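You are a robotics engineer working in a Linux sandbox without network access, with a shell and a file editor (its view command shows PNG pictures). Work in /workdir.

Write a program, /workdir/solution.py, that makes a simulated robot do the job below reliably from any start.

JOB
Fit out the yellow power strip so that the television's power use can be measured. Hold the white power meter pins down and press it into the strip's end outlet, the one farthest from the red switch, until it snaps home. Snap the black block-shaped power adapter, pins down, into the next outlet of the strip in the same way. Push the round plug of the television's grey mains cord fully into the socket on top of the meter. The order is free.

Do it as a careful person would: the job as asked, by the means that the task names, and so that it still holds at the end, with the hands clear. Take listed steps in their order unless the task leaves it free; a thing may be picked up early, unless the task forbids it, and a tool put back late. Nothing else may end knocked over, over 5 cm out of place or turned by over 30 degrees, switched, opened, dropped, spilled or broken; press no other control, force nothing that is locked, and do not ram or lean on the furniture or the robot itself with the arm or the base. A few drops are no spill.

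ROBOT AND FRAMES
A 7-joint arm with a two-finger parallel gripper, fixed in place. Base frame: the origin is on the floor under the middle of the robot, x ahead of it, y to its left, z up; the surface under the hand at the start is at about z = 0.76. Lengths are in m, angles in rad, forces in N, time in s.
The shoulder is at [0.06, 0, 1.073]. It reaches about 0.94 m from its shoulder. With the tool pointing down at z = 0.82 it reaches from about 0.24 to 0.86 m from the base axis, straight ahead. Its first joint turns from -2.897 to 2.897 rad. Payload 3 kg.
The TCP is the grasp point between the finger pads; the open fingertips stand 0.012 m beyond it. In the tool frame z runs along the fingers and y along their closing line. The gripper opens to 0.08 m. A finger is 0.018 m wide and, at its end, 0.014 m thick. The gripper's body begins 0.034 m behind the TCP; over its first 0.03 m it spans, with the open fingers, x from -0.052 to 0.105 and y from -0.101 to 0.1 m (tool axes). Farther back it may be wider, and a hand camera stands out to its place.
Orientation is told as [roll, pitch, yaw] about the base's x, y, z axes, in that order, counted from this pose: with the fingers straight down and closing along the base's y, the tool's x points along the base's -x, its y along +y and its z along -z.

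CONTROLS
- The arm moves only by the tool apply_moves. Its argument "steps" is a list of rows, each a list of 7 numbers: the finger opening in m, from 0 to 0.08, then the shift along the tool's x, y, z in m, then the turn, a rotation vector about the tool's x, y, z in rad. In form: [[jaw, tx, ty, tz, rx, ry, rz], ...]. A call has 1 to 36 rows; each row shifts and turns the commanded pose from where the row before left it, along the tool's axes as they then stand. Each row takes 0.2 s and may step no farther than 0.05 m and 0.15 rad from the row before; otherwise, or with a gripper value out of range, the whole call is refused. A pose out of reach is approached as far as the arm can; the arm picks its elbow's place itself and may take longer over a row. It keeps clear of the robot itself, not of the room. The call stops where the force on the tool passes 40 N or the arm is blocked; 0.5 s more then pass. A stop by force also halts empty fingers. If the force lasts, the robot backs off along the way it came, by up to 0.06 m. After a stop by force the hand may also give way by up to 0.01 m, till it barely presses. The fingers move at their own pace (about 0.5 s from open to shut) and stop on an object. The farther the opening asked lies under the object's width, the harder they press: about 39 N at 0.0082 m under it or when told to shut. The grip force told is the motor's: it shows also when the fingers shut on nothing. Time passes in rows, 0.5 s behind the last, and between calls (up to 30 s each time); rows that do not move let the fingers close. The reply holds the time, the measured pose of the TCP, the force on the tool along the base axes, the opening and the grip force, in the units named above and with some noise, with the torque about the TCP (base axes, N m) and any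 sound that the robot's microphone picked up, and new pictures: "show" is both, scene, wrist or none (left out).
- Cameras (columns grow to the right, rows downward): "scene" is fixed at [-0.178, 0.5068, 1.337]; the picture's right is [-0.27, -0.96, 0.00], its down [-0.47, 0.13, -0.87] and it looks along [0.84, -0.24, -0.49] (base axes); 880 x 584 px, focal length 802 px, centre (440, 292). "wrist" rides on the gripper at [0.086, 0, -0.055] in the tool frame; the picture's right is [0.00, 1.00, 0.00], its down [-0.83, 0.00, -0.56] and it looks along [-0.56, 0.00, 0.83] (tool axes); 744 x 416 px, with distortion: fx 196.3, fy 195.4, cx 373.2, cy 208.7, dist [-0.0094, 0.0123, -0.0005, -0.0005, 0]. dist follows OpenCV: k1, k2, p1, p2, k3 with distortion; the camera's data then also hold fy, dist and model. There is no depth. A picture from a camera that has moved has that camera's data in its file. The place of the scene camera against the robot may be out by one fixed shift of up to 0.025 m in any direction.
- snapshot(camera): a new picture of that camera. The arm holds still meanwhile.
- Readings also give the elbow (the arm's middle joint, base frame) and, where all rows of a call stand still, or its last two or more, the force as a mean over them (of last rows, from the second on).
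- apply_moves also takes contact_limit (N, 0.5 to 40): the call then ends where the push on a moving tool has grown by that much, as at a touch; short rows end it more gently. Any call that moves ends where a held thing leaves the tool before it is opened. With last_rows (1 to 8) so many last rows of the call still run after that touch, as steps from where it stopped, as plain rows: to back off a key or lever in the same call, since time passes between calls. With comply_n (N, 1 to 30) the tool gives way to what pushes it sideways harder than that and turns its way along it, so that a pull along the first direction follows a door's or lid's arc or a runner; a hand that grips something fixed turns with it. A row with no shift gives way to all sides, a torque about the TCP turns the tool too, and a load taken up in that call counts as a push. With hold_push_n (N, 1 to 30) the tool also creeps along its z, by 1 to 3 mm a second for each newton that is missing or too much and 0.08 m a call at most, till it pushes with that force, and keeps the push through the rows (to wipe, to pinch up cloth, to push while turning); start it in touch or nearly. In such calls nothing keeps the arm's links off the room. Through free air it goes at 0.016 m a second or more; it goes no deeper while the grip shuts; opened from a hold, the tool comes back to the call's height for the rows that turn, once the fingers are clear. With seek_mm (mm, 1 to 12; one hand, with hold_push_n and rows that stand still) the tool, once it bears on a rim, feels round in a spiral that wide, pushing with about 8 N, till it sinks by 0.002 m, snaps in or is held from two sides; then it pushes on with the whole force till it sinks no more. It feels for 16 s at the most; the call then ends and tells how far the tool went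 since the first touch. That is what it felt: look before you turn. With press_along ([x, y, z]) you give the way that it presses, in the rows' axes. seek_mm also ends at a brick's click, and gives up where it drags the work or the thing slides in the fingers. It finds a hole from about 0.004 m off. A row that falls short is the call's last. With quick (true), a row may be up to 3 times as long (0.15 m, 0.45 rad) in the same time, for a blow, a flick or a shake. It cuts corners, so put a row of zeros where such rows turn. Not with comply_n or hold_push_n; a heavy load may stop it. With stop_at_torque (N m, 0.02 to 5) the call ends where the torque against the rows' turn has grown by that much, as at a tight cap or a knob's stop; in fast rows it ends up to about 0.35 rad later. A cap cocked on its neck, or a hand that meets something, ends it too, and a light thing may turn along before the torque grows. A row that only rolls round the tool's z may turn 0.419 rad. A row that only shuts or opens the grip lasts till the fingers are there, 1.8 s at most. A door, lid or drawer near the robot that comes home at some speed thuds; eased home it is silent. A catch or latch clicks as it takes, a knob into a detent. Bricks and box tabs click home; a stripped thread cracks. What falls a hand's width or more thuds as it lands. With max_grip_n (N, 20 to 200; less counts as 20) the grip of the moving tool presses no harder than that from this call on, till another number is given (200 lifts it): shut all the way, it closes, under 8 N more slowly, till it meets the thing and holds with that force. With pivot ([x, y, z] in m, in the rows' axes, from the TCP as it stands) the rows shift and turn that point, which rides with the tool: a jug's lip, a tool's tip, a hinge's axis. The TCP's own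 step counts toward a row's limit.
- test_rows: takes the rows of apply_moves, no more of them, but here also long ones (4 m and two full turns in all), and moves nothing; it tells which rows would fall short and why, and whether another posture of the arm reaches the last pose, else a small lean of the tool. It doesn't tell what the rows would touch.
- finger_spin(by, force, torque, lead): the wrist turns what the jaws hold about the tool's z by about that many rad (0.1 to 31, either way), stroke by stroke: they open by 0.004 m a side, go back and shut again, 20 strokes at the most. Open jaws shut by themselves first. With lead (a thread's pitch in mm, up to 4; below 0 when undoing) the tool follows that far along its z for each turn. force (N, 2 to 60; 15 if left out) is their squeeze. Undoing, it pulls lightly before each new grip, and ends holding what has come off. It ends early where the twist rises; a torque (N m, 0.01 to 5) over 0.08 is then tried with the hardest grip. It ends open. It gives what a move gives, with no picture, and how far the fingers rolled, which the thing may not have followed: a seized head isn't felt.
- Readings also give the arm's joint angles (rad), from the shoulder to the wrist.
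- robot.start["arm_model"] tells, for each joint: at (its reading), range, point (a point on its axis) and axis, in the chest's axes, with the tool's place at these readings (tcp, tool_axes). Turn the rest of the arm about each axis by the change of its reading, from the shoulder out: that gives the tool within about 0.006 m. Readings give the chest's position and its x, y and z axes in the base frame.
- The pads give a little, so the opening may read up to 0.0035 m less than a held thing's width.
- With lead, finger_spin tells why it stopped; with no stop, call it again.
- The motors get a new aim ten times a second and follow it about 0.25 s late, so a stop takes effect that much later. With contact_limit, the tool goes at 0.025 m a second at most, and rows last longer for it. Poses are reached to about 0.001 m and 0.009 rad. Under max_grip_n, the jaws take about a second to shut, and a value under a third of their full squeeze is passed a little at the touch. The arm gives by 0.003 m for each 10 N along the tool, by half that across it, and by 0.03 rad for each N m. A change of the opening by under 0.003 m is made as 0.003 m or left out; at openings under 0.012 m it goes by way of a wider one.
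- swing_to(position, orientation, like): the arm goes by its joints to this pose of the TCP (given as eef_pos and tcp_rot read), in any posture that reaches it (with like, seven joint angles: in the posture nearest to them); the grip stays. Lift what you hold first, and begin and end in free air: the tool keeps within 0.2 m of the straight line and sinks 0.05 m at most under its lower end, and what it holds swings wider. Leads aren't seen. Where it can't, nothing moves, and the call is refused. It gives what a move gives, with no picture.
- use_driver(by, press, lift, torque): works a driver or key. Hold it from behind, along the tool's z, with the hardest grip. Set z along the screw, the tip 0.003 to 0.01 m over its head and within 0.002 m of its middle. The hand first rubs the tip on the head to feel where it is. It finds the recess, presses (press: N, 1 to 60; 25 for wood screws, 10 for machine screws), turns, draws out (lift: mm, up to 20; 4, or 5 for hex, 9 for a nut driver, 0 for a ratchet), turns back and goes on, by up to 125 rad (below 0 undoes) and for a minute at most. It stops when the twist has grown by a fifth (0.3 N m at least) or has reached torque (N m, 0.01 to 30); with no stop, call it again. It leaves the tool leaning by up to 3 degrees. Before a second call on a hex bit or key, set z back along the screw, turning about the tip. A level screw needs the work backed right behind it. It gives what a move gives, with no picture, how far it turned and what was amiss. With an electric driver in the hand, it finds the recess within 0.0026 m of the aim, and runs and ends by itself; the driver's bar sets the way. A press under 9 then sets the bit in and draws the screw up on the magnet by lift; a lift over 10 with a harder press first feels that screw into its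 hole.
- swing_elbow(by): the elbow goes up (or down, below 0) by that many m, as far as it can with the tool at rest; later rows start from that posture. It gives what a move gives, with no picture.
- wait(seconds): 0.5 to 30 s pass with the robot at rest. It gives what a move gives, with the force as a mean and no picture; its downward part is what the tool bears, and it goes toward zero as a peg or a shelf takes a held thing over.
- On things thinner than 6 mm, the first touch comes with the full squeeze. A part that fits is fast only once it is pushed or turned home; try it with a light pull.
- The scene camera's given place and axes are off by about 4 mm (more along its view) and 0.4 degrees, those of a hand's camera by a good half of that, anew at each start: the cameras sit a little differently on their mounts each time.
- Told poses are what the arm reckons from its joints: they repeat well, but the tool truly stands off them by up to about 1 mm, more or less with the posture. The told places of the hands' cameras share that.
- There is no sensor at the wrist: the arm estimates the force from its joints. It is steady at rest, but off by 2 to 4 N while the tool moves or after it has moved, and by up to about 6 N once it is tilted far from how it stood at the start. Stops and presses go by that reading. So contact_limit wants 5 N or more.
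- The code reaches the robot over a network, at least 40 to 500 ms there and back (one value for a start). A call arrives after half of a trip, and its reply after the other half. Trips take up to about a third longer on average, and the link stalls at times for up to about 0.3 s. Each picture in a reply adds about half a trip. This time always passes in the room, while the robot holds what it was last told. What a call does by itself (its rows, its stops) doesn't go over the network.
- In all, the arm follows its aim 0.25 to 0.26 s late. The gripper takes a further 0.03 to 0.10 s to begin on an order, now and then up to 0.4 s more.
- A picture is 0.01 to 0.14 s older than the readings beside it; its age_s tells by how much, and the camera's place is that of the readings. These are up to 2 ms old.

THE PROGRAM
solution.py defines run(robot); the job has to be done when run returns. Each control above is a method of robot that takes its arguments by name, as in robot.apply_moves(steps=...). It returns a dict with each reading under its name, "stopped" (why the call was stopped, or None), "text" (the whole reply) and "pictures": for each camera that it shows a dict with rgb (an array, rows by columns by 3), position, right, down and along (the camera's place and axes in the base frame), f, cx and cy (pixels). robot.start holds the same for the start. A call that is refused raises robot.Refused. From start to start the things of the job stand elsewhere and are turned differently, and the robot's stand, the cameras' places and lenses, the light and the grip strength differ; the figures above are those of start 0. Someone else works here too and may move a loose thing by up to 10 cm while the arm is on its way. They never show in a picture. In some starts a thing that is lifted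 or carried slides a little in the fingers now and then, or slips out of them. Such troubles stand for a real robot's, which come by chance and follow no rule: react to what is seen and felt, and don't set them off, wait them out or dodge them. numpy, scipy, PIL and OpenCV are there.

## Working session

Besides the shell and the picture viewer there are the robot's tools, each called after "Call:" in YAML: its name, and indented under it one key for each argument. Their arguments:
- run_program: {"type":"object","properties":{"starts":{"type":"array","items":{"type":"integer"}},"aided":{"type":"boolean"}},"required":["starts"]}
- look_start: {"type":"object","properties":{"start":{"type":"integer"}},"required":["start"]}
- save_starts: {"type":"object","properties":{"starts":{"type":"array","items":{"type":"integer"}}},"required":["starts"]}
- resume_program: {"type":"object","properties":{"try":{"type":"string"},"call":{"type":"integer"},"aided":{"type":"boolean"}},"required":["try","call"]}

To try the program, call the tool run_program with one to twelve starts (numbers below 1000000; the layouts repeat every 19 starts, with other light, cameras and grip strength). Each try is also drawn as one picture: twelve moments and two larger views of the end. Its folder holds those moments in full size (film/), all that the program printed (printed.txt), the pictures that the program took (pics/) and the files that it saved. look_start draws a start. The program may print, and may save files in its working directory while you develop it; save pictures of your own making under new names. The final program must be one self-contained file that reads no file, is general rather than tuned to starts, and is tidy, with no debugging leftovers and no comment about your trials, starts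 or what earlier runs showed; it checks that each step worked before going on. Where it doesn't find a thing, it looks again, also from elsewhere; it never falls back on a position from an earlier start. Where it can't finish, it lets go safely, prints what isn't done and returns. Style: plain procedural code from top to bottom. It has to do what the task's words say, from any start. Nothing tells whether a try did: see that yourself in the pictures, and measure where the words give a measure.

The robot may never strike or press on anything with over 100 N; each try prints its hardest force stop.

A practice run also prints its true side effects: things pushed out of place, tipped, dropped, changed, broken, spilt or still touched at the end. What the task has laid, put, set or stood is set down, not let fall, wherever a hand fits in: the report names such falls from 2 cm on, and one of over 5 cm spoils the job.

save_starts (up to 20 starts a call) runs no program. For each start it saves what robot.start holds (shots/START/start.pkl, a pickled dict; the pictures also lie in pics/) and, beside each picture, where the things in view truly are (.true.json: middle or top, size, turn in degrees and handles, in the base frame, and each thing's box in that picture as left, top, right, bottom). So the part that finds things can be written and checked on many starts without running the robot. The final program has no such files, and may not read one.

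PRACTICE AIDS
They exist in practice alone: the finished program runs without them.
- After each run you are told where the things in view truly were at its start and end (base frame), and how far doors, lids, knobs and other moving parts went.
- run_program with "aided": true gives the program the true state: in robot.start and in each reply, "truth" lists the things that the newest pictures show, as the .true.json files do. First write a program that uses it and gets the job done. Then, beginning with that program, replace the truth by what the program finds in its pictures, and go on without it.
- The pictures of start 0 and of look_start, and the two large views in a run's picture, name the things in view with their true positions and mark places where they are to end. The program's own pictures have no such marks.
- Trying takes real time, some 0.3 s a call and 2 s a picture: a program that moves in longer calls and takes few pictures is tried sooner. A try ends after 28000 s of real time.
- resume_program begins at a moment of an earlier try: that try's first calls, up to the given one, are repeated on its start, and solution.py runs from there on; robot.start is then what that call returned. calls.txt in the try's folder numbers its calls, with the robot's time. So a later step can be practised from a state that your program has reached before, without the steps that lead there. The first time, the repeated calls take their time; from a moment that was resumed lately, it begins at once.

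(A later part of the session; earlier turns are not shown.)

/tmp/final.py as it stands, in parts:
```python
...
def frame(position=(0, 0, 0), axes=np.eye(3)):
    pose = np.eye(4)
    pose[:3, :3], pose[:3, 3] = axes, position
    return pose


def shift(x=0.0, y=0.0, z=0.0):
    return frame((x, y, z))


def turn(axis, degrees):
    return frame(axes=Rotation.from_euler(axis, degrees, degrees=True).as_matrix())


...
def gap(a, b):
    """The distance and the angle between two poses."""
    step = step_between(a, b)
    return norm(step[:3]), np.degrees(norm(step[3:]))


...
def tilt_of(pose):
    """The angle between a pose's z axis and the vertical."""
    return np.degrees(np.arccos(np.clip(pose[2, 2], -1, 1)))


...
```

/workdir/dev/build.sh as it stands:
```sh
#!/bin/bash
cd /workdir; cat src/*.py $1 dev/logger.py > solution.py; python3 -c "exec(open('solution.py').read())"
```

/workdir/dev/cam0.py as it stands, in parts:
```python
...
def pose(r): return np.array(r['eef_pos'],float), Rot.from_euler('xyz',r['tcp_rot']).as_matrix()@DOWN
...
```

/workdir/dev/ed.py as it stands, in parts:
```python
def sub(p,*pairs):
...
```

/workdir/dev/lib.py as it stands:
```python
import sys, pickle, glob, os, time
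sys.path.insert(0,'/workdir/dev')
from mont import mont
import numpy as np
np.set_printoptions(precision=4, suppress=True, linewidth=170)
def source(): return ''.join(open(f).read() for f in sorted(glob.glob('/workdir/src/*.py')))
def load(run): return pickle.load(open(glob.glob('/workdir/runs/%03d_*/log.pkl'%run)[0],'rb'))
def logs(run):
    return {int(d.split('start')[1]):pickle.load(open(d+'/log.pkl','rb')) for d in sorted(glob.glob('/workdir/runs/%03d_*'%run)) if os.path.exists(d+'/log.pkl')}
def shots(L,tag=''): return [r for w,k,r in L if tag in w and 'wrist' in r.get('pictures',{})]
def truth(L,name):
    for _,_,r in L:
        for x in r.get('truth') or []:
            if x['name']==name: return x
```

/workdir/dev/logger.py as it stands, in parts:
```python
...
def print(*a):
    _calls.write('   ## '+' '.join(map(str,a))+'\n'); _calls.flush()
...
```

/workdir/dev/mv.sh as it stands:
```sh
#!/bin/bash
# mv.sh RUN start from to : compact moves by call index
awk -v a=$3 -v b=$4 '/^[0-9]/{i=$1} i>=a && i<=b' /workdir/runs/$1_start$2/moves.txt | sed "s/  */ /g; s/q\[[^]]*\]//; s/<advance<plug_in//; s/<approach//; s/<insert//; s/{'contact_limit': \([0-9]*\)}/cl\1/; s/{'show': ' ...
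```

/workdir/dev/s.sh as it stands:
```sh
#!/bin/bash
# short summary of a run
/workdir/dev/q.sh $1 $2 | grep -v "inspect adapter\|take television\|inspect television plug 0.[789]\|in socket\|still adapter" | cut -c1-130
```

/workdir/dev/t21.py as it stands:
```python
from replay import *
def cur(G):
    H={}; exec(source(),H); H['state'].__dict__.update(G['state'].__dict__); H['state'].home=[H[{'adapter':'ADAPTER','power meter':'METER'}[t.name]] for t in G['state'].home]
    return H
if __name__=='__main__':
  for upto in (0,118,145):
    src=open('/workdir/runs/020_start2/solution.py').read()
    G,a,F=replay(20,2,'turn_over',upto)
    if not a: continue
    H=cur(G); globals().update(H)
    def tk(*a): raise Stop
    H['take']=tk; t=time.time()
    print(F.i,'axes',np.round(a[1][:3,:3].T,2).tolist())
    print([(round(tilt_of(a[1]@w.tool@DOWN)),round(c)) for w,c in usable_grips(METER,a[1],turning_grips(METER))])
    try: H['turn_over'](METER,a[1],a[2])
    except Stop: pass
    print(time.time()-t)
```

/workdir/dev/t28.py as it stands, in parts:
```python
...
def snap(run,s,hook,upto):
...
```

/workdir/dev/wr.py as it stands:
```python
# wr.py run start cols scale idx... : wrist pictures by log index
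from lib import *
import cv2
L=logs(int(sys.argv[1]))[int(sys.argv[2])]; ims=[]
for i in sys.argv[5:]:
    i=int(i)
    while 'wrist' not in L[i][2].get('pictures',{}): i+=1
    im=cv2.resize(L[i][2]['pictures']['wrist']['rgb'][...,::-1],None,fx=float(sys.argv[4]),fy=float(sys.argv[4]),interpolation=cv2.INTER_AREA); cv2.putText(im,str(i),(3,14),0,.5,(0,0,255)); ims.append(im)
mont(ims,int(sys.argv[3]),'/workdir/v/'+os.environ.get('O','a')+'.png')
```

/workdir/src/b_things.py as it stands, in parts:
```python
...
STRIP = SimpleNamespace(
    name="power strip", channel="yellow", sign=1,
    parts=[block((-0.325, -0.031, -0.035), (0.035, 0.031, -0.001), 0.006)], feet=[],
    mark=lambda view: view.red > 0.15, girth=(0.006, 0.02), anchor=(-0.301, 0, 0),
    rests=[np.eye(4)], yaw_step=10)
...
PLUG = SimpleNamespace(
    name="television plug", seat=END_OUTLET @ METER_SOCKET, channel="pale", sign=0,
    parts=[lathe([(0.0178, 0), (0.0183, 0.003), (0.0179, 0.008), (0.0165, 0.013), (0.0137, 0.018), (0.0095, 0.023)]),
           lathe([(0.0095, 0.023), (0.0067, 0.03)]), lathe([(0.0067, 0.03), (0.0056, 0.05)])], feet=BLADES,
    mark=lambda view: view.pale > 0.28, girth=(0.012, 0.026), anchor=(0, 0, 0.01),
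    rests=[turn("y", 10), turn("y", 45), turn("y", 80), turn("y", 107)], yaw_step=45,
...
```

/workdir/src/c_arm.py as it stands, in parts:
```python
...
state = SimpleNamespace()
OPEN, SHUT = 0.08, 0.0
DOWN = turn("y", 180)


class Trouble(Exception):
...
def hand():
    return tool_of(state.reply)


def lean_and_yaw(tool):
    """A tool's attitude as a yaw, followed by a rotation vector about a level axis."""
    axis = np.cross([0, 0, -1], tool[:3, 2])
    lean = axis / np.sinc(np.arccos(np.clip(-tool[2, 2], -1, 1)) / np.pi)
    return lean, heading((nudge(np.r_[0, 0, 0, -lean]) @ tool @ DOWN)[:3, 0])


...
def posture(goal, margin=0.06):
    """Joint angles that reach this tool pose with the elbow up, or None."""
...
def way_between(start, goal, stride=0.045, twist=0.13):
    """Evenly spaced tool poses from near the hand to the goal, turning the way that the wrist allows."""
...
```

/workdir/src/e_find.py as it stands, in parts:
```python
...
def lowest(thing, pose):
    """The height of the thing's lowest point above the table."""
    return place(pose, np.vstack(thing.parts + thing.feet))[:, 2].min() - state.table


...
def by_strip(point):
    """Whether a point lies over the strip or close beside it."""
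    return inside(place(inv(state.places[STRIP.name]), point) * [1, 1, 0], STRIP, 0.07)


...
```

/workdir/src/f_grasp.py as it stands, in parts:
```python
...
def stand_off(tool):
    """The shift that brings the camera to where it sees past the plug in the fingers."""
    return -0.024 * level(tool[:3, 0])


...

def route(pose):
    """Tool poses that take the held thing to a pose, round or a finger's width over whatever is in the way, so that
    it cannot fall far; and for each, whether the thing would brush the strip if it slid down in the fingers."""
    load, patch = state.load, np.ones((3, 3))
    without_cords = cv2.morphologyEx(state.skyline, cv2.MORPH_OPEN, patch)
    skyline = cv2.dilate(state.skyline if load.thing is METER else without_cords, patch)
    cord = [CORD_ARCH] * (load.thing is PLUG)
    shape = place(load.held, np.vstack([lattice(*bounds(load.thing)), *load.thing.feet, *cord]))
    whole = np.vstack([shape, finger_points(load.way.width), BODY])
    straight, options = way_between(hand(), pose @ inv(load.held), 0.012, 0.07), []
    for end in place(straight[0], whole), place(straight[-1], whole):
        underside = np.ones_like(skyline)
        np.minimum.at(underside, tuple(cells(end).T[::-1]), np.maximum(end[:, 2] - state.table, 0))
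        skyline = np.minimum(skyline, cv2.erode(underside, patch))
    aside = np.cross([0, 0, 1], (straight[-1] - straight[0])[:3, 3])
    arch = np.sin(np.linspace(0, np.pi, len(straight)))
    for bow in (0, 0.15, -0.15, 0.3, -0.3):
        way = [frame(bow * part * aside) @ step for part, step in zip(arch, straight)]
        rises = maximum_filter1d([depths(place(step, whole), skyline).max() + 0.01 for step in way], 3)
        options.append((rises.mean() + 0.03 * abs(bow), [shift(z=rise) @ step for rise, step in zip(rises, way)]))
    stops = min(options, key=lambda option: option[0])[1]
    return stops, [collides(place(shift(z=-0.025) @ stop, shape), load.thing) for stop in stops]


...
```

```bash
cd /workdir/dev; W=210 ./mv.sh 045 152 226 275; python3 wr.py 45 152 3 0.55 230 234 236 238 240 242 244 246 250
```

```text
226 move<look_low<find_twist<g<advance  n2 p[0.5439, 0.4157, 0.926] r[ 0. -24.7 -134.6] F[-0.4, 0.5, -1.1] op0.0798  
 ## twist 2 0.75 12.45 3.93 yaw 158
 ## truth plug: dyaw 5 tilt 65/66 d [ 0. 1. -0.]
 ## take television plug yaw -158.0 lean 36 theta 30 crowd 0
227 move<travel<take  n2 p[0.5441, 0.4153, 1.0112] r[ 0. -24.9 -134.6] F[-0.2, -1.2, 0.1] op0.0346  
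228 travel<take  n0 p[0.6075, 0.3472, 1.0114] r[ -4.5 35.8 -159. ] F[0.4, 0.1, 0.2] op0.0346  
229 move<travel<take  n4 p[0.6066, 0.3479, 0.8633] r[ -4.5 35.5 -159. ] F[0.0, 0.4, -0.6] op0.0346  
230 look<take  n1 p[0.6066, 0.3478, 0.8636] r[ -4.5 35.5 -159. ] F[0.1, 0.6, -0.4] op0.0346  
 ## unmoved 0.9 [ 2. 1. -1. -0. -10. -8.]
231 move<take cl10 n2 p[0.6047, 0.3516, 0.7942] r[ -4.5 35.5 -159.1] F[-0.4, 1.5, 0.3] op0.0346  
232 look<take  n1 p[0.6046, 0.3515, 0.7942] r[ -4.5 35.5 -159.1] F[-0.5, 1.5, 0.1] op0.0346  
 ## unmoved 0.9 [ 0. 0. -0. -11. 12. -10.]
233 set_jaw<take  n4 p[0.6046, 0.3514, 0.7945] r[ -4.5 35.5 -159.1] F[0.3, 1.0, 0.7] op0.011  
 ## transport [0, 15, 17, 17, 17, 17, 17, 17, 16, 16, 16, 16]
234 transport cl12 n12 p[0.6085, 0.3769, 0.8163] r[-23. 25.2 157.7] F[1.4, 0.5, -0.7] op0.011  
235 look<transport  n1 p[0.6085, 0.3769, 0.8162] r[-23. 25.2 157.8] F[1.4, 0.6, -0.7] op0.011  
 ## held 0.89 [-1. 0. -1.4 -1. -2.3 0.6]
 ## truth plug: dyaw 4 tilt 62/62 d [-0. 1. 2.]
 ## transport [17, 15, 16, 16, 16, 15, 15, 14, 14, 14, 13, 13]
236 transport cl12 n11 p[0.6132, 0.4025, 0.8207] r[-31. 9.7 121.1] F[-1.2, -1.9, -0.1] op0.011  
237 look<transport  n1 p[0.6125, 0.4024, 0.82] r[-31. 9.7 121.2] F[-1.5, -1.7, 0.4] op0.011  
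 ## held 1.0 [-0.1 0.1 -0.4 -0.7 3.8 -0.2]
 ## truth plug: dyaw 3 tilt 50/50 d [-0. 1. 0.]
 ## transport [11, 10, 12, 11, 11, 11, 11, 13, 23, 28]
238 transport cl12 n9 p[0.6159, 0.4236, 0.8416] r[-30.6 -4.1 93.5] F[-0.6, -1.8, -2.4] op0.0109  
239 look<transport  n1 p[0.6159, 0.4237, 0.8417] r[-30.6 -4.1 93.5] F[-0.5, -1.9, -2.4] op0.0109  
 ## held 0.84 [-0.1 0.1 -0.3 -0.7 2.2 -0.7]
 ## truth plug: dyaw -13 tilt 38/38 d [-1. 0. -0.]
 ## transport [27, 26, 32, 34]
240 transport cl12 n3 p[0.6223, 0.4277, 0.8502] r[-29.9 -7.4 86.8] F[0.4, 1.5, -1.0] op0.0109  
241 look<transport  n1 p[0.6222, 0.4277, 0.8502] r[-29.9 -7.4 86.8] F[0.4, 1.5, -0.9] op0.0109  
 ## held 0.93 [-0. -0. -0.2 -0.1 1.6 -0.5]
 ## truth plug: dyaw -13 tilt 35/35 d [ 0. 1. -1.]
 ## transport [34, 33, 35, 34, 38, 40, 42, 39]
242 transport cl12 n7 p[0.6357, 0.4437, 0.8592] r[-24.7 -15.7 65.1] F[-0.1, 1.3, -0.9] op0.0109  
243 look<transport  n1 p[0.6358, 0.4435, 0.8593] r[-24.8 -15.7 65.2] F[0.1, 1.1, -1.0] op0.0107  
 ## held 0.89 [ 0.1 -0. 0.2 -0.5 -0.2 -0.5]
 ## truth plug: dyaw -14 tilt 27/27 d [-0. 1. -1.]
 ## transport [40, 37, 40, 44]
244 transport cl12 n3 p[0.6348, 0.4489, 0.8645] r[-22.2 -18. 57.6] F[-0.1, 0.2, -0.6] op0.0109  
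245 look<transport  n1 p[0.6348, 0.4489, 0.8646] r[-22.2 -18. 57.7] F[-0.1, 0.2, -0.6] op0.0109  
 ## held 0.82 [ 0.2 0.1 0.3 0.1 -0.8 -0.8]
 ## truth plug: dyaw -16 tilt 23/24 d [-1. 0. -1.]
 ## transport [44, 44, 51, 66, 74, 76]
246 transport cl12 n6 p[0.6322, 0.4591, 0.8985] r[-17.6 -21.8 42.6] F[0.4, 1.0, -0.9] op0.0107  
247 look<transport  n1 p[0.6323, 0.4588, 0.8984] r[-17.6 -21.8 42.6] F[0.4, 1.1, -1.0] op0.0109  
 ## held 0.68 [ 0. 0. -0.2 1. -0.7 -0.3]
 ## truth plug: dyaw -17 tilt 18/17 d [-1. -0. -0.]
 ## transport [76, 76, 77, 77]
248 transport cl12 n3 p[0.6318, 0.4634, 0.8993] r[-14.6 -23.6 34.4] F[0.1, 2.1, -0.9] op0.0109  
249 look<transport  n1 p[0.6315, 0.4639, 0.8993] r[-14.6 -23.6 34.4] F[0.1, 1.9, -0.4] op0.0109  
 ## held 0.79 [ 0.2 -0. -0. 0.4 1.4 -0.4]
 ## truth plug: dyaw -17 tilt 15/13 d [-1. 1. -1.]
 ## transport [77, 75, 76, 86]
250 transport cl12 n3 p[0.6297, 0.4694, 0.9086] r[-12.3 -24.3 26.6] F[-1.1, 1.1, -1.4] op0.0109  
251 look<transport  n1 p[0.6299, 0.4694, 0.9086] r[-12.3 -24.3 26.6] F[-1.1, 1.1, -1.4] op0.0109  
 ## held 0.77 [ 0.1 0.1 -0.1 -0.3 -1.8 -0.3]
 ## truth plug: dyaw -18 tilt 12/12 d [-1. 1. -1.]
 ## transport [86, 75, 87, 87]
252 transport cl12 n3 p[0.6288, 0.4747, 0.9098] r[ -9.7 -25.3 19. ] F[0.5, 0.1, -2.0] op0.0107  
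253 look<transport  n1 p[0.6289, 0.4747, 0.9107] r[ -9.6 -25.3 18.6] F[0.4, 0.5, -2.6] op0.0109  
 ## held 0.78 [ 0.1 -0. -0.3 0.3 -0.4 -0.1]
 ## truth plug: dyaw -18 tilt 10/9 d [-1. 0. -1.]
 ## transport [88, 87, 88, 88]
254 transport cl12 n3 p[0.628, 0.4806, 0.9104] r[ -7.4 -26. 11.2] F[0.6, 0.2, -0.6] op0.0109  
255 look<transport  n1 p[0.6282, 0.4803, 0.9105] r[ -7.3 -26. 11.2] F[0.5, 0.1, -1.0] op0.0109  
 ## held 0.78 [ 0.1 -0.1 -0.2 -0.6 0.5 0.3]
 ## truth plug: dyaw -19 tilt 7/7 d [-1. 1. -1.]
 ## transport [87, 87, 88, 88]
256 transport cl12 n3 p[0.6267, 0.4851, 0.9109] r[ -3.9 -26.4 2.8] F[0.2, 1.6, -1.6] op0.0107  
257 look<transport  n1 p[0.6269, 0.4848, 0.9105] r[ -3.7 -26.7 2.4] F[0.5, 1.8, -1.3] op0.0109  
 ## held 0.76 [ 0.1 -0.1 -0.2 0.1 -0.2 -0.3]
 ## truth plug: dyaw -18 tilt 4/4 d [-0. -0. -2.]
 ## transport [88, 87, 88, 88]
258 transport cl12 n3 p[0.6246, 0.4908, 0.9108] r[ -1.4 -27. -5. ] F[-0.2, -0.2, -0.9] op0.0109  
259 look<transport  n1 p[0.6245, 0.4908, 0.9108] r[ -1.4 -27. -4.9] F[-0.3, -0.2, -0.7] op0.0109  
 ## held 0.62 [ 0.1 -0.1 -0.1 -0.3 0.4 0.1]
 ## truth plug: dyaw -18 tilt 2/2 d [-1. -0. -1.]
 ## transport [88, 87, 90]
260 transport cl12 n2 p[0.6246, 0.4921, 0.9131] r[ 0.9 -26.3 -9.6] F[-0.1, 0.3, -0.4] op0.0107  
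261 look<transport  n1 p[0.6247, 0.4925, 0.913] r[ 0.8 -26.3 -9.5] F[-0.1, 0.4, -0.5] op0.0107  
 ## held 0.56 [ 0.1 -0.1 0. 0.2 -0.3 0. ]
 ## truth plug: dyaw -19 tilt 0/1 d [-1. 1. -1.]
262 move<carry<transport cl12 n1 p[0.6242, 0.4931, 0.9135] r[ 0.5 -27.4 -9.3] F[0.1, 0.3, -0.7] op0.0109  
 ## unmoved 1.0 [ 0. 1. -0. 4. -2. 4.]
 ## socket 1 [-0.3 27.1 0. 0. 0. 5.1]
 ## transport [91, 87, 87, 87]
263 transport cl12 n3 p[0.6339, 0.5105, 0.9098] r[ 0.7 -27.1 -6. ] F[0.5, 0.6, -0.4] op0.0109  
264 look<transport  n1 p[0.634, 0.5105, 0.9097] r[ 0.7 -27.1 -6.1] F[0.5, 0.7, -0.3] op0.0109  
 ## held 0.66 [-0. -0. -0.3 -0.3 -0.7 0.1]
 ## truth plug: dyaw -19 tilt 1/1 d [-0. 0. -2.]
 ## transport [87, 87, 91]
265 transport cl12 n2 p[0.6387, 0.519, 0.9136] r[ 1. -27.4 -4.3] F[-0.6, 0.9, -2.1] op0.0109  
266 look<transport  n1 p[0.6385, 0.5192, 0.9137] r[ 1. -27.4 -4.3] F[-0.7, 0.9, -2.0] op0.0109  
 ## held 0.6 [-0. -0.1 -0.2 0.1 0.6 0.1]
 ## truth plug: dyaw -18 tilt 1/0 d [-0. 0. -2.]
267 move<carry<transport cl12 n1 p[0.6395, 0.5198, 0.9137] r[ 0.6 -27.1 -4.6] F[-0.3, 0.0, -1.1] op0.0109  
 ## socket 0 [ 0.3 0.2 0. 0. 0. -0.1]
268 look  n1 p[0.6396, 0.5189, 0.9135] r[ 0.7 -27.1 -4.6] F[-0.4, 0.3, -1.6] op0.0109  
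 ## held 0.65 [ 0. -0.1 -0.2 0.3 -0.5 0.1]
 ## truth plug: dyaw -18 tilt 1/0 d [-0. 0. -1.]
269 move<carry cl12 n3 p[0.6146, 0.521, 0.9119] r[ 0.7 -27.8 -4.5] F[0.8, 0.2, 0.0] op0.0109  
270 move<carry<feel_in<advance cl12 n1 p[0.615, 0.5211, 0.9059] r[ 0.7 -27.7 -4.6] F[-0.7, 0.5, -1.7] op0.0109  
271 lower<feel_in cl6 n6 p[0.6154, 0.5211, 0.9] r[ 0.7 -27.7 -4.6] F[-0.3, 0.1, 0.0] op0.0109  stopped in row 6: the force on the tool changed by as much as was asked; the commanded pose now lies on the row's l
 ## touch 14.1
272 feel_in {'hold_push_n': 12, 'seek_mm': 4} n3 p[0.6152, 0.5199, 0.8999] r[ 0.4 -27.9 -4.6] F[0.1, -1.2, 6.6] op0.0107  
 ## seek [ 0.8 -0.9 14. -0. -0.4 -0. ] 
273 bear  n1 p[0.6152, 0.5199, 0.8999] r[ 0.5 -27.9 -4.6] F[0.3, -0.9, 6.3] op0.0107  
274 bear  n1 p[0.615, 0.52, 0.8999] r[ 0.5 -27.9 -4.6] F[-0.8, 0.6, 3.7] op0.0107  
275 bear  n1 p[0.615, 0.52, 0.8999] r[ 0.5 -27.9 -4.6] F[-0.8, 0.6, 3.7] op0.0107  
```

View /workdir/v/a.png

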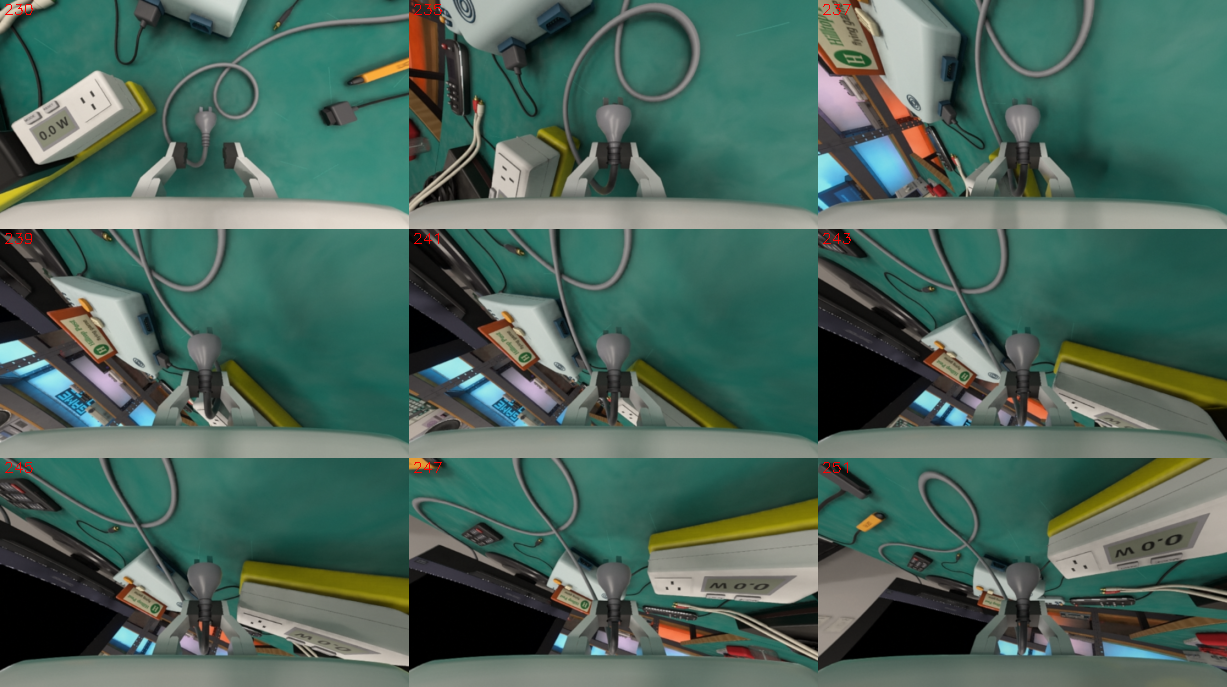

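```bash
cd /workdir/dev; python3 - <<'E'
import pickle
L=pickle.load(open('/workdir/runs/045_start152/log.pkl','rb'))
for i in (226,232,235,237,239,241,243,261):
    r=L[i][2]
    print(i,[(x['name'],x.get('centre'),x.get('yaw'),x.get('tilt')) for x in r.get('truth') or [] if x['name'] in('power board','television plug','power meter')])
E
ls /workdir/runs/045_start152/film
```

```text
226 [('television plug', [0.626, 0.36, 0.784], 153.0, 65), ('power meter', [0.571, 0.517, 0.809], -33.0, 0), ('power board', [0.478, 0.578, 0.777], -33.0, 0)]
232 [('television plug', [0.626, 0.36, 0.784], 153.0, 65), ('power meter', [0.571, 0.517, 0.809], -33.0, 0), ('power board', [0.478, 0.578, 0.777], -33.0, 0)]
235 [('television plug', [0.633, 0.376, 0.802], 113.0, 62), ('power meter', [0.571, 0.517, 0.809], -33.0, 0), ('power board', [0.478, 0.578, 0.777], -33.0, 0)]
237 [('television plug', [0.633, 0.394, 0.802], 84.0, 50), ('power meter', [0.571, 0.517, 0.809], -33.0, 0), ('power board', [0.478, 0.578, 0.777], -33.0, 0)]
239 [('television plug', [0.631, 0.413, 0.82], 75.0, 38), ('power meter', [0.574, 0.521, 0.809], -32.0, 0), ('power board', [0.48, 0.58, 0.777], -32.0, 0)]
241 [('television plug', [0.635, 0.417, 0.828], 69.0, 35), ('power meter', [0.585, 0.538, 0.809], -28.0, 0), ('power board', [0.487, 0.591, 0.777], -28.0, 0)]
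243 [('television plug', [0.644, 0.433, 0.835], 49.0, 27), ('power meter', [0.585, 0.538, 0.809], -28.0, 0), ('power board', [0.487, 0.591, 0.777], -28.0, 0)]
261 [('television plug', [0.626, 0.492, 0.886], -14.0, 0), ('power meter', [0.585, 0.538, 0.809], -28.0, 0), ('power board', [0.487, 0.591, 0.777], -28.0, 0)]
00_0s.png
01_25s.png
02_70s.png
03_95s.png
04_122s.png
05_158s.png
06_221s.png
07_280s.png
08_348s.png
09_436s.png
10_605s.png
11_679s.png
```

```bash
cd /workdir/dev; cat t54.py; python3 t54.py 2>&1 | tail -60; ./s.sh 045 150; ./s.sh 045 158
```

```text
import glob,re,numpy as np
for f in sorted(glob.glob('/workdir/runs/0[2-9][0-9]_*/moves.txt')):
    if int(f.split('/')[-2][:3])<26: continue
    on=False
    def out():
        if on and D and S: print(f.split('/')[-2].replace('_start','/'),'spin %4.0f'%sp0,'take',D[0],'seeks',' '.join(S))
    for l in open(f):
        if '## take' in l or 'afresh' in l:
            out(); on='## take tele' in l; Y=[]; D=[]; S=[]; continue
        if not on: continue
        m=re.search(r' r\[\s*(\S+)\s+(\S+)\s+([-\d.]+)',l)
        if m and 'op0.01' in l or m and 'op0.00' in l: Y.append(float(m.group(3)))
        if 'truth plug' in l: D.append(int(l.split()[4]))
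        if '## touch' in l and D:
            if not S: y=np.degrees(np.unwrap(np.radians(Y))); sp0=y[-1]-y[0]
            S.append(str(D[-1]))
    out()
026/10 spin   57 take 64 seeks 63
026/16 spin  196 take -69 seeks -69 -74 -67 -81 -60 -87 -53
026/16 spin -117 take -137 seeks -139 -140 -134 -147 -127 -156 -122
026/16 spin -267 take 6 seeks 4
026/6 spin -118 take 3 seeks 3
026/9 spin   55 take 17 seeks 16 14 15
028/10 spin  117 take 2 seeks 2
028/11 spin   74 take -2 seeks 8 5 10
028/12 spin -129 take 2 seeks 0
028/14 spin -156 take -1 seeks 0
028/16 spin  125 take -1 seeks -1
028/2 spin   15 take 37 seeks 36 35 38 16 32 8 41
028/3 spin -141 take 1 seeks -3
028/8 spin -110 take -1 seeks -4 -9
030/115 spin   40 take 5 seeks 6 9 19 7 26
030/118 spin  117 take 9 seeks 5
030/119 spin -205 take 3 seeks 1
030/121 spin -127 take -3 seeks 6
030/127 spin -217 take -13 seeks -16 -25 -23 -38 -19 -53 -25
030/127 spin  134 take -8 seeks 2
030/129 spin  -95 take 2 seeks 3
030/131 spin   68 take -2 seeks -1
030/132 spin  188 take -1 seeks -1
034/114 spin  198 take 3 seeks 0
036/116 spin   52 take 0 seeks -1
036/117 spin  -77 take 3 seeks 1
036/120 spin -125 take 0 seeks -2
036/122 spin  -55 take 1 seeks -1
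036/123 spin   41 take 5 seeks 4
036/124 spin -256 take 5 seeks 5
038/114 spin  184 take -2 seeks 2 -6 -6 -28
039/125 spin   72 take 0 seeks 1
039/128 spin -157 take 2 seeks 1
044/133 spin -212 take 2 seeks -5 -14 -15 -31 -13 -46 -20
044/133 spin -215 take -1 seeks -2
044/134 spin   40 take 6 seeks 7 8 14
044/135 spin   19 take 0 seeks -1
044/136 spin -140 take -1 seeks -3
044/137 spin  118 take 7 seeks 3
044/138 spin  155 take 3 seeks 4
044/139 spin -118 take 6 seeks 1
044/140 spin -119 take 0 seeks 0
044/141 spin -112 take 2 seeks 1
044/142 spin   70 take 3 seeks 2
045/144 spin   71 take -2 seeks 1
045/146 spin -217 take 5 seeks 4 -7
045/150 spin   64 take 27 seeks 30 30 36 20 41 10 48
045/151 spin  186 take 1 seeks 0
045/152 spin -205 take 4 seeks -18 -19 -12
045/158 spin -120 take 1 seeks -35 -35 -30 -46 -26 -51 -18
045/158 spin -128 take -2 seeks -3 -5
=== 045_start150
215 twist 3 0.64 6.59 2.0 yaw -89 dyaw 2
224 held 0.87 [0. 0. -7.8 0.2 16.7 -0. ]
241 seek failed dyaw 30 tilt 2/1
255 seek failed dyaw 30 tilt 8/1
270 seek failed dyaw 36 tilt 4/0
283 seek failed dyaw 20 tilt 4/0
299 seek failed dyaw 41 tilt 2/1
313 seek failed dyaw 10 tilt 3/0
331 press 32 6.0 [-0.3, 2.4, -0.2]
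334 press 35 2.9 [0.5, 2.5, 3.0]
336 held 0.32 [0. 0. -0. -0.9 -8.9 -0.2]
337 rock 0 0 False [-6.6, -1.9, 24.5]
338 rock 4 0 False [-10.6, -0.3, 24.5]
339 rock 4 60 True [-11.6, -3.2, 24.2]
=== 045_start158
209 twist 2 0.69 10.11 2.38 yaw 64 dyaw 2
222 held 0.85 [-0. -0.2 -5.2 0.8 7.2 0.9]
250 seek failed dyaw -35 tilt 3/1
262 seek failed dyaw -35 tilt 1/1
274 seek failed dyaw -30 tilt 1/1
282 held 0.42 [-0. 0.1 -0.1 -0.2 1.7 -0.1]
290 seek failed dyaw -46 tilt 2/1
302 seek failed dyaw -26 tilt 3/1
317 seek failed dyaw -51 tilt 4/0
327 seek failed dyaw -18 tilt 3/1
334 Starting afresh: the pins of the television plug do not find the slots.
357 held 0.89 [-0. 0.1 -4.3 -3.4 32.5 0.1]
363 While putting it back: the television plug met something on its way.
426 twist 2 0.75 9.58 2.73 yaw 94 dyaw 1
432 Starting afresh: the television plug is no longer where it was.
489 twist 3 0.83 5.67 1.5 yaw 104 dyaw -0
519 seek failed dyaw -3 tilt 1/0
```

```bash
cd /workdir/dev; cat logger.py; cat ed.py; cat t28.py
```

```text
# ---- development harness
import pickle as _pickle, time as _time, traceback as _tb
class _Log:
    def __init__(s, robot):
        s.r=robot; s.start=robot.start; s.Refused=robot.Refused; s.log=[('start',{},robot.start)]
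    def __getattr__(s,name):
        f=getattr(s.r,name)
        def call(**kw):
            if len(s.log)>globals().get('_CAP',620): raise SystemError('dev cap')
            r=f(**kw); who='<'.join(x.name for x in _tb.extract_stack()[-2:-8:-1] if x.name not in('send','rest','run','_run','<module>','<lambda>'))
            s.log.append((who,kw,r))
            if 'eef_pos' in r:
                opts={k:v for k,v in kw.items() if k not in('steps','position','orientation','like','press_along')}
                _calls.write('%d %s %s n%d | t%.0f p%s r%s F%s op%s q%s %s %s\n'%(len(s.log)-1,who,opts,len(kw.get('steps',[])),r['time_s'],r['eef_pos'],np.round(np.degrees(r['tcp_rot']),1),r['force'],r['opening'],np.round(r['joint angles'],2),r['stopped'] or '',r.get('heard','')))
                _calls.flush()
            return r
        return call
def _truth(name):
    for _,_,r in state.robot.log[::-1]:
        for x in r.get('truth') or []:
            if x['name']==name: return x
import builtins as _b
def print(*a):
    _calls.write('   ## '+' '.join(map(str,a))+'\n'); _calls.flush()
def _spy(name):
    f=globals()[name]
    def g(*a,**k):
        r=f(*a,**k); t=_truth('television plug'); l=state.load
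        if t and (name=='find_twist' or l and l.thing is PLUG):
            p=r if name=='find_twist' else hand()@l.held
            print('  truth plug: dyaw %.0f tilt %s/%.0f d'%(wrap(heading(p[:3,0])-t['yaw']),t.get('tilt'),tilt_of(p)),np.round((place(p,[0,0,.017])-t['centre'])*1e3))
        return r
    globals()[name]=g
_spy('find_twist'); _spy('measure_held')
_mh=measure_held
def measure_held(view):
    w,k,r=state.robot.log[-1]; l=state.load
    state.robot.log[-1]=('held '+w,dict(k,before=l.held.copy(),mount=state.mount.copy(),thing=l.thing.name,width=l.way.width),r)
    return _mh(view)
_run=run
def run(robot):
    global _calls
    np.set_printoptions(precision=4,suppress=True,linewidth=170)
    _calls=open('moves.txt','w'); L=_Log(robot)
    try: _run(L)
    except Exception:
        print(_tb.format_exc()); _b.print('CRASH',_tb.format_exc()[-300:])
    finally: _pickle.dump(L.log,open('log.pkl','wb'))
_is=inspect_strip
def inspect_strip(pose):
    p=_is(pose); old=state.places.get(STRIP.name)
    if p is None or old is None or gap(p,old)[0]>0.003: print('STRIP',p is not None and (np.round(p[:2,3],3),round(heading(p[:3,0]),1)))
    return p
def sub(p,*pairs):
    p='/workdir/src/'+p; s=open(p).read()
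    for a,b in pairs:
        if isinstance(a,tuple):
            i=s.index(a[0]); j=s.index(a[1],i) if a[1] else len(s); s=s[:i]+b+s[j:]
        else:
            assert a in s,a; s=s.replace(a,b)
    open(p,'w').write(s)
from t21 import *
import sys
def snap(run,s,hook,upto):
    f='/tmp/snap_%d_%d_%s_%d.pkl'%(run,s,hook,upto)
    if not os.path.exists(f):
        G,a,F=replay(run,s,hook,upto); d=dict(G['state'].__dict__); d.pop('robot'); d['home']=[t.name for t in d['home']]; d['load']=None
        for v in d['views'] if run<26 else []:
            bare=(v.pale<0.3*v.bright)&(v.bright>0.4); r,g,b=cv2.split(cv2.GaussianBlur(v.rgb,(0,0),.7)); bare&=b>.6*g
            v.room=v.clear*np.float32(np.where(bare,.13,(v.yellow>.35)*.095))
        pickle.dump((d,[x.name if hasattr(x,'parts') else x for x in a]),open(f,'wb'))
    d,a=pickle.load(open(f,'rb')); H={}; exec(source(),H); N={t.name:t for t in H['THINGS']}
    for v in d['views'] if run<26 else []: v.room=cv2.erode(v.room,np.ones((3,3)))
    d['home']=[N[n] for n in d['home']]; H['state'].__dict__.update(d)
    return H,[N[x] if isinstance(x,str) else x for x in a]
def addviews(H,run,s,upto):
    L=pickle.load(open('/workdir/runs/%03d_start%d/log.pkl'%(run,s),'rb')); R=[r for w,k,r in L if 'is_seated' in w and r.get('pictures')]
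    for r in {10:[],75:R[:3],130:R[3:6]}[upto]: H['state'].views.append(H['view_of'](r))
def mapim(H,half=0.22):
    n=int(half/.005); c=len(H['state'].skyline)//2; top=H['state'].skyline[c-n:c+n,c-n:c+n]
    return cv2.resize(cv2.applyColorMap(np.uint8(top/0.13*255)[::-1],cv2.COLORMAP_JET),None,fx=3,fy=3,interpolation=0)
if __name__=='__main__':
  ims=[]
  for upto in (10,75,130):
    for s in (10,16,9,13,4):
        H,(thing,pose,socket)=snap(25,s,'choose_grip',upto if (s,upto)!=(16,130) else 290); globals().update(H)
        addviews(H,25,s,upto)
        t=time.time(); survey(thing); ims.append(mapim(H))
        way=choose_grip(thing,pose,socket)
        goal=socket@shift(z=.028)
        if way is None or thing is METER and hand_crowding(pose@way.tool,way.opening,thing)>8:
            box=[]; H['take']=lambda t,p,w:box.extend([p,w]); H['set_down']=box.append; H['let_go']=lambda:0; H['travel']=lambda t:1/0
            try: turn_over(thing,pose,socket)
            except (ZeroDivisionError,Trouble) as e: print(e)
            if not box: continue
            pose,way,goal=box; goal=shift(z=.01)@goal
        tool=pose@way.tool
        print(s,thing.name,'theta',round(tilt_of(way.tool@DOWN)),'cost',way.cost,'fingers',crowding(place(tool,finger_points(way.opening)),thing),'body',crowding(place(tool,BODY),thing))
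        state.reply=dict(state.reply,eef_pos=tool[:3,3],tcp_rot=Rotation.from_matrix((tool@DOWN)[:3,:3]).as_euler('xyz')); state.reply['joint angles']=posture(tool)
        state.load=SimpleNamespace(thing=thing,held=inv(way.tool),way=way)
        stops,_=route(goal); print('    ',[int(1000*lowest(thing,p@state.load.held)) for p in stops],round(time.time()-t,1))
        for p in stops:
            q=(p[:2,3]-pose[:2,3])/.005*3; cv2.circle(ims[-1],(int(132+q[0]),int(132-q[1])),1,(255,255,255))
  mont(ims,5,'/workdir/v/a.png')
```

```bash
cd /workdir/dev; cat > t56.py <<'E'
# outcome of each plug seek against the true twist error
import glob,pickle,numpy as np,sys
from scipy.spatial.transform import Rotation as Ro
out=[]
for f in sorted(glob.glob('/workdir/runs/0[2-9][0-9]_*/log.pkl')):
    if int(f.split('/')[-2][:3])<int(sys.argv[1]): continue
    try: L=pickle.load(open(f,'rb'))
    except Exception: continue
    last=None; sy=None
    for i,(w,k,r) in enumerate(L):
        if r.get('pictures'):
            for x in r.get('truth') or []:
                if x['name']=='television plug': last=(x['yaw'],Ro.from_euler('xyz',r['tcp_rot']))
                if x['name']=='power meter': sy=x['yaw']
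        if w.startswith('lower<feel_in') and 0.008<r['opening']<0.013 and last:
            d=Ro.from_euler('xyz',r['tcp_rot'])*last[1].inv(); v=d.apply([np.cos(np.radians(last[0])),np.sin(np.radians(last[0])),0])
            e=(np.degrees(np.arctan2(v[1],v[0]))-sy+180)%360-180
            nx=[x[0] for x in L[i+1:i+3]]; ok=any('press_home' in n for n in nx)
            rock=any('rock' in x[0] for x in L[i+1:i+25]) and ok
            out.append((round(abs(e),1),'OK' if ok else '--','rock' if rock else '', 'direct' if 'press_home' in nx[0] else '',f.split('/')[-2].replace('_start','/')))
    del L
for o in sorted(out):
    if o[0]<16: print(*o,end=' | ')
print([o for o in out if o[0]>=16 and o[1]=='OK'])
E
python3 t56.py 28
```

```text
0.1 OK   044/134 | 0.4 OK   028/12 | 0.4 OK   028/14 | 0.5 OK   028/16 | 0.5 OK   045/151 | 0.6 OK   039/125 | 0.6 OK  direct 044/140 | 0.7 OK  direct 045/144 | 0.8 OK   034/114 | 0.8 OK   036/116 | 0.9 --   038/114 | 0.9 OK   045/146 | 1.0 OK   036/122 | 1.3 OK   030/119 | 1.3 OK   039/128 | 1.4 OK   028/8 | 1.4 OK   030/131 | 1.4 OK   036/117 | 1.4 OK   044/141 | 1.5 OK   030/132 | 1.5 OK   044/135 | 1.5 OK   044/139 | 1.6 OK   028/2 | 1.7 --   038/114 | 1.7 OK   036/120 | 1.9 OK   045/158 | 2.1 OK   044/142 | 2.2 OK   030/127 | 2.3 OK   030/115 | 2.4 OK   028/3 | 2.4 OK   044/133 | 2.5 OK   044/136 | 2.6 OK   028/10 | 2.8 OK   044/137 | 3.3 OK   045/152 | 3.5 --   045/158 | 3.5 OK   030/129 | 3.6 --   028/2 | 3.7 OK   036/123 | 3.9 --   028/8 | 4.0 OK   044/138 | 4.2 OK   028/11 | 4.5 OK   036/124 | 4.7 --   044/133 | 4.8 --   030/115 | 5.0 OK   030/121 | 5.1 --   045/146 | 5.1 OK   030/118 | 5.6 --   030/115 | 6.4 OK rock  045/150 | 6.9 --   044/133 | 6.9 --   044/134 | 7.2 --   028/11 | 7.2 OK   038/114 | 9.4 --   044/133 | 10.7 --   044/133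 | 11.1 --   028/11 | 11.2 --   045/152 | 14.1 --   045/150 | 14.8 --   030/127 | 15.3 --   044/134 | 15.8 --   030/127 | []
```

```bash
cd /workdir/dev; cp -r ../src /tmp/src_ctx8; python3 - <<'E'
from ed import sub
sub('f_grasp.py',
('''def route(pose):''','''def turning_aside(way):
    """The way with its turn made at the end that is away from the strip, which the plug's cord would sweep along."""
    start, line = way[0][:3, 3], (way[-1] - way[0])[:3, 3]
    gone = np.minimum(np.arange(len(way)) * CARRY_STRIDE / (norm(line) + 1e-9), 1)
    gone = 1 - gone[::-1] if by_strip(start + line) else gone
    return [frame(start + part * line, step[:3, :3]) for part, step in zip(gone, way)]


def route(pose):'''),
('''    straight, options = way_between(hand(), pose @ inv(load.held), 0.012, 0.07), []
''','''    straight, options = way_between(hand(), pose @ inv(load.held), CARRY_STRIDE, 0.07), []
    straight = turning_aside(straight) if load.thing is PLUG else straight
'''),
('''    arch = np.sin(np.linspace(0, np.pi, len(straight)))
''','''    arch = np.sin([np.pi * gap(straight[0], step)[0] / (gap(straight[0], straight[-1])[0] + 1e-9) for step in straight])
'''))
sub('c_arm.py',('''DOWN = turn("y", 180)
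''','''DOWN = turn("y", 180)
CARRY_STRIDE = 0.012
'''))
E
cat > t55.py <<'E'
from t28 import *
H,(thing,pose,way)=snap(44,133,'take',210); globals().update(H); H['print']=lambda *a:None
tool=pose@way.tool; socket=state.places[STRIP.name]@PLUG.seat
state.reply=dict(state.reply,eef_pos=tool[:3,3],tcp_rot=Rotation.from_matrix((tool@DOWN)[:3,:3]).as_euler('xyz')); state.reply['joint angles']=posture(tool)
state.load=SimpleNamespace(thing=thing,held=inv(way.tool),way=way)
stops,r=route(frame(stand_off(socket@way.tool))@socket@shift(z=.028))
for p,k in list(zip(stops,r))[::3]: print(np.round(p[:3,3],3),int(1000*lowest(thing,p@state.load.held)),round(lean_and_yaw(p)[1]),round(tilt_of(p@state.load.held)),k,posture(p) is not None)
E
python3 t55.py; awk 'length>120' ../src/*.py | grep -v print
```

```text
[0.604 0.35  0.81 ] 16 -152 66 False True
[0.604 0.35  0.811] 16 -164 66 False True
[0.604 0.35  0.812] 16 -175 65 False True
[0.604 0.35  0.813] 15 173 63 False True
[0.604 0.35  0.813] 15 161 61 False True
[0.604 0.35  0.816] 15 149 58 False True
[0.604 0.35  0.818] 15 137 55 False True
[0.604 0.35  0.819] 14 126 52 False True
[0.604 0.35  0.817] 10 114 48 False True
[0.604 0.35  0.819] 10 102 44 False True
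[0.604 0.35  0.821] 10 90 40 False True
[0.604 0.35  0.823] 10 78 35 False True
[0.604 0.35  0.825] 10 66 30 False True
[0.605 0.351 0.827] 10 55 25 False True
[0.608 0.379 0.835] 17 43 20 False True
[0.611 0.407 0.855] 36 31 15 False True
[0.614 0.434 0.886] 66 19 10 True True
[0.618 0.462 0.914] 95 7 5 True True
[0.621 0.489 0.914] 95 -4 0 True True
```

```bash
cd /workdir/dev; ./build.sh
```

```text
(no output)
```

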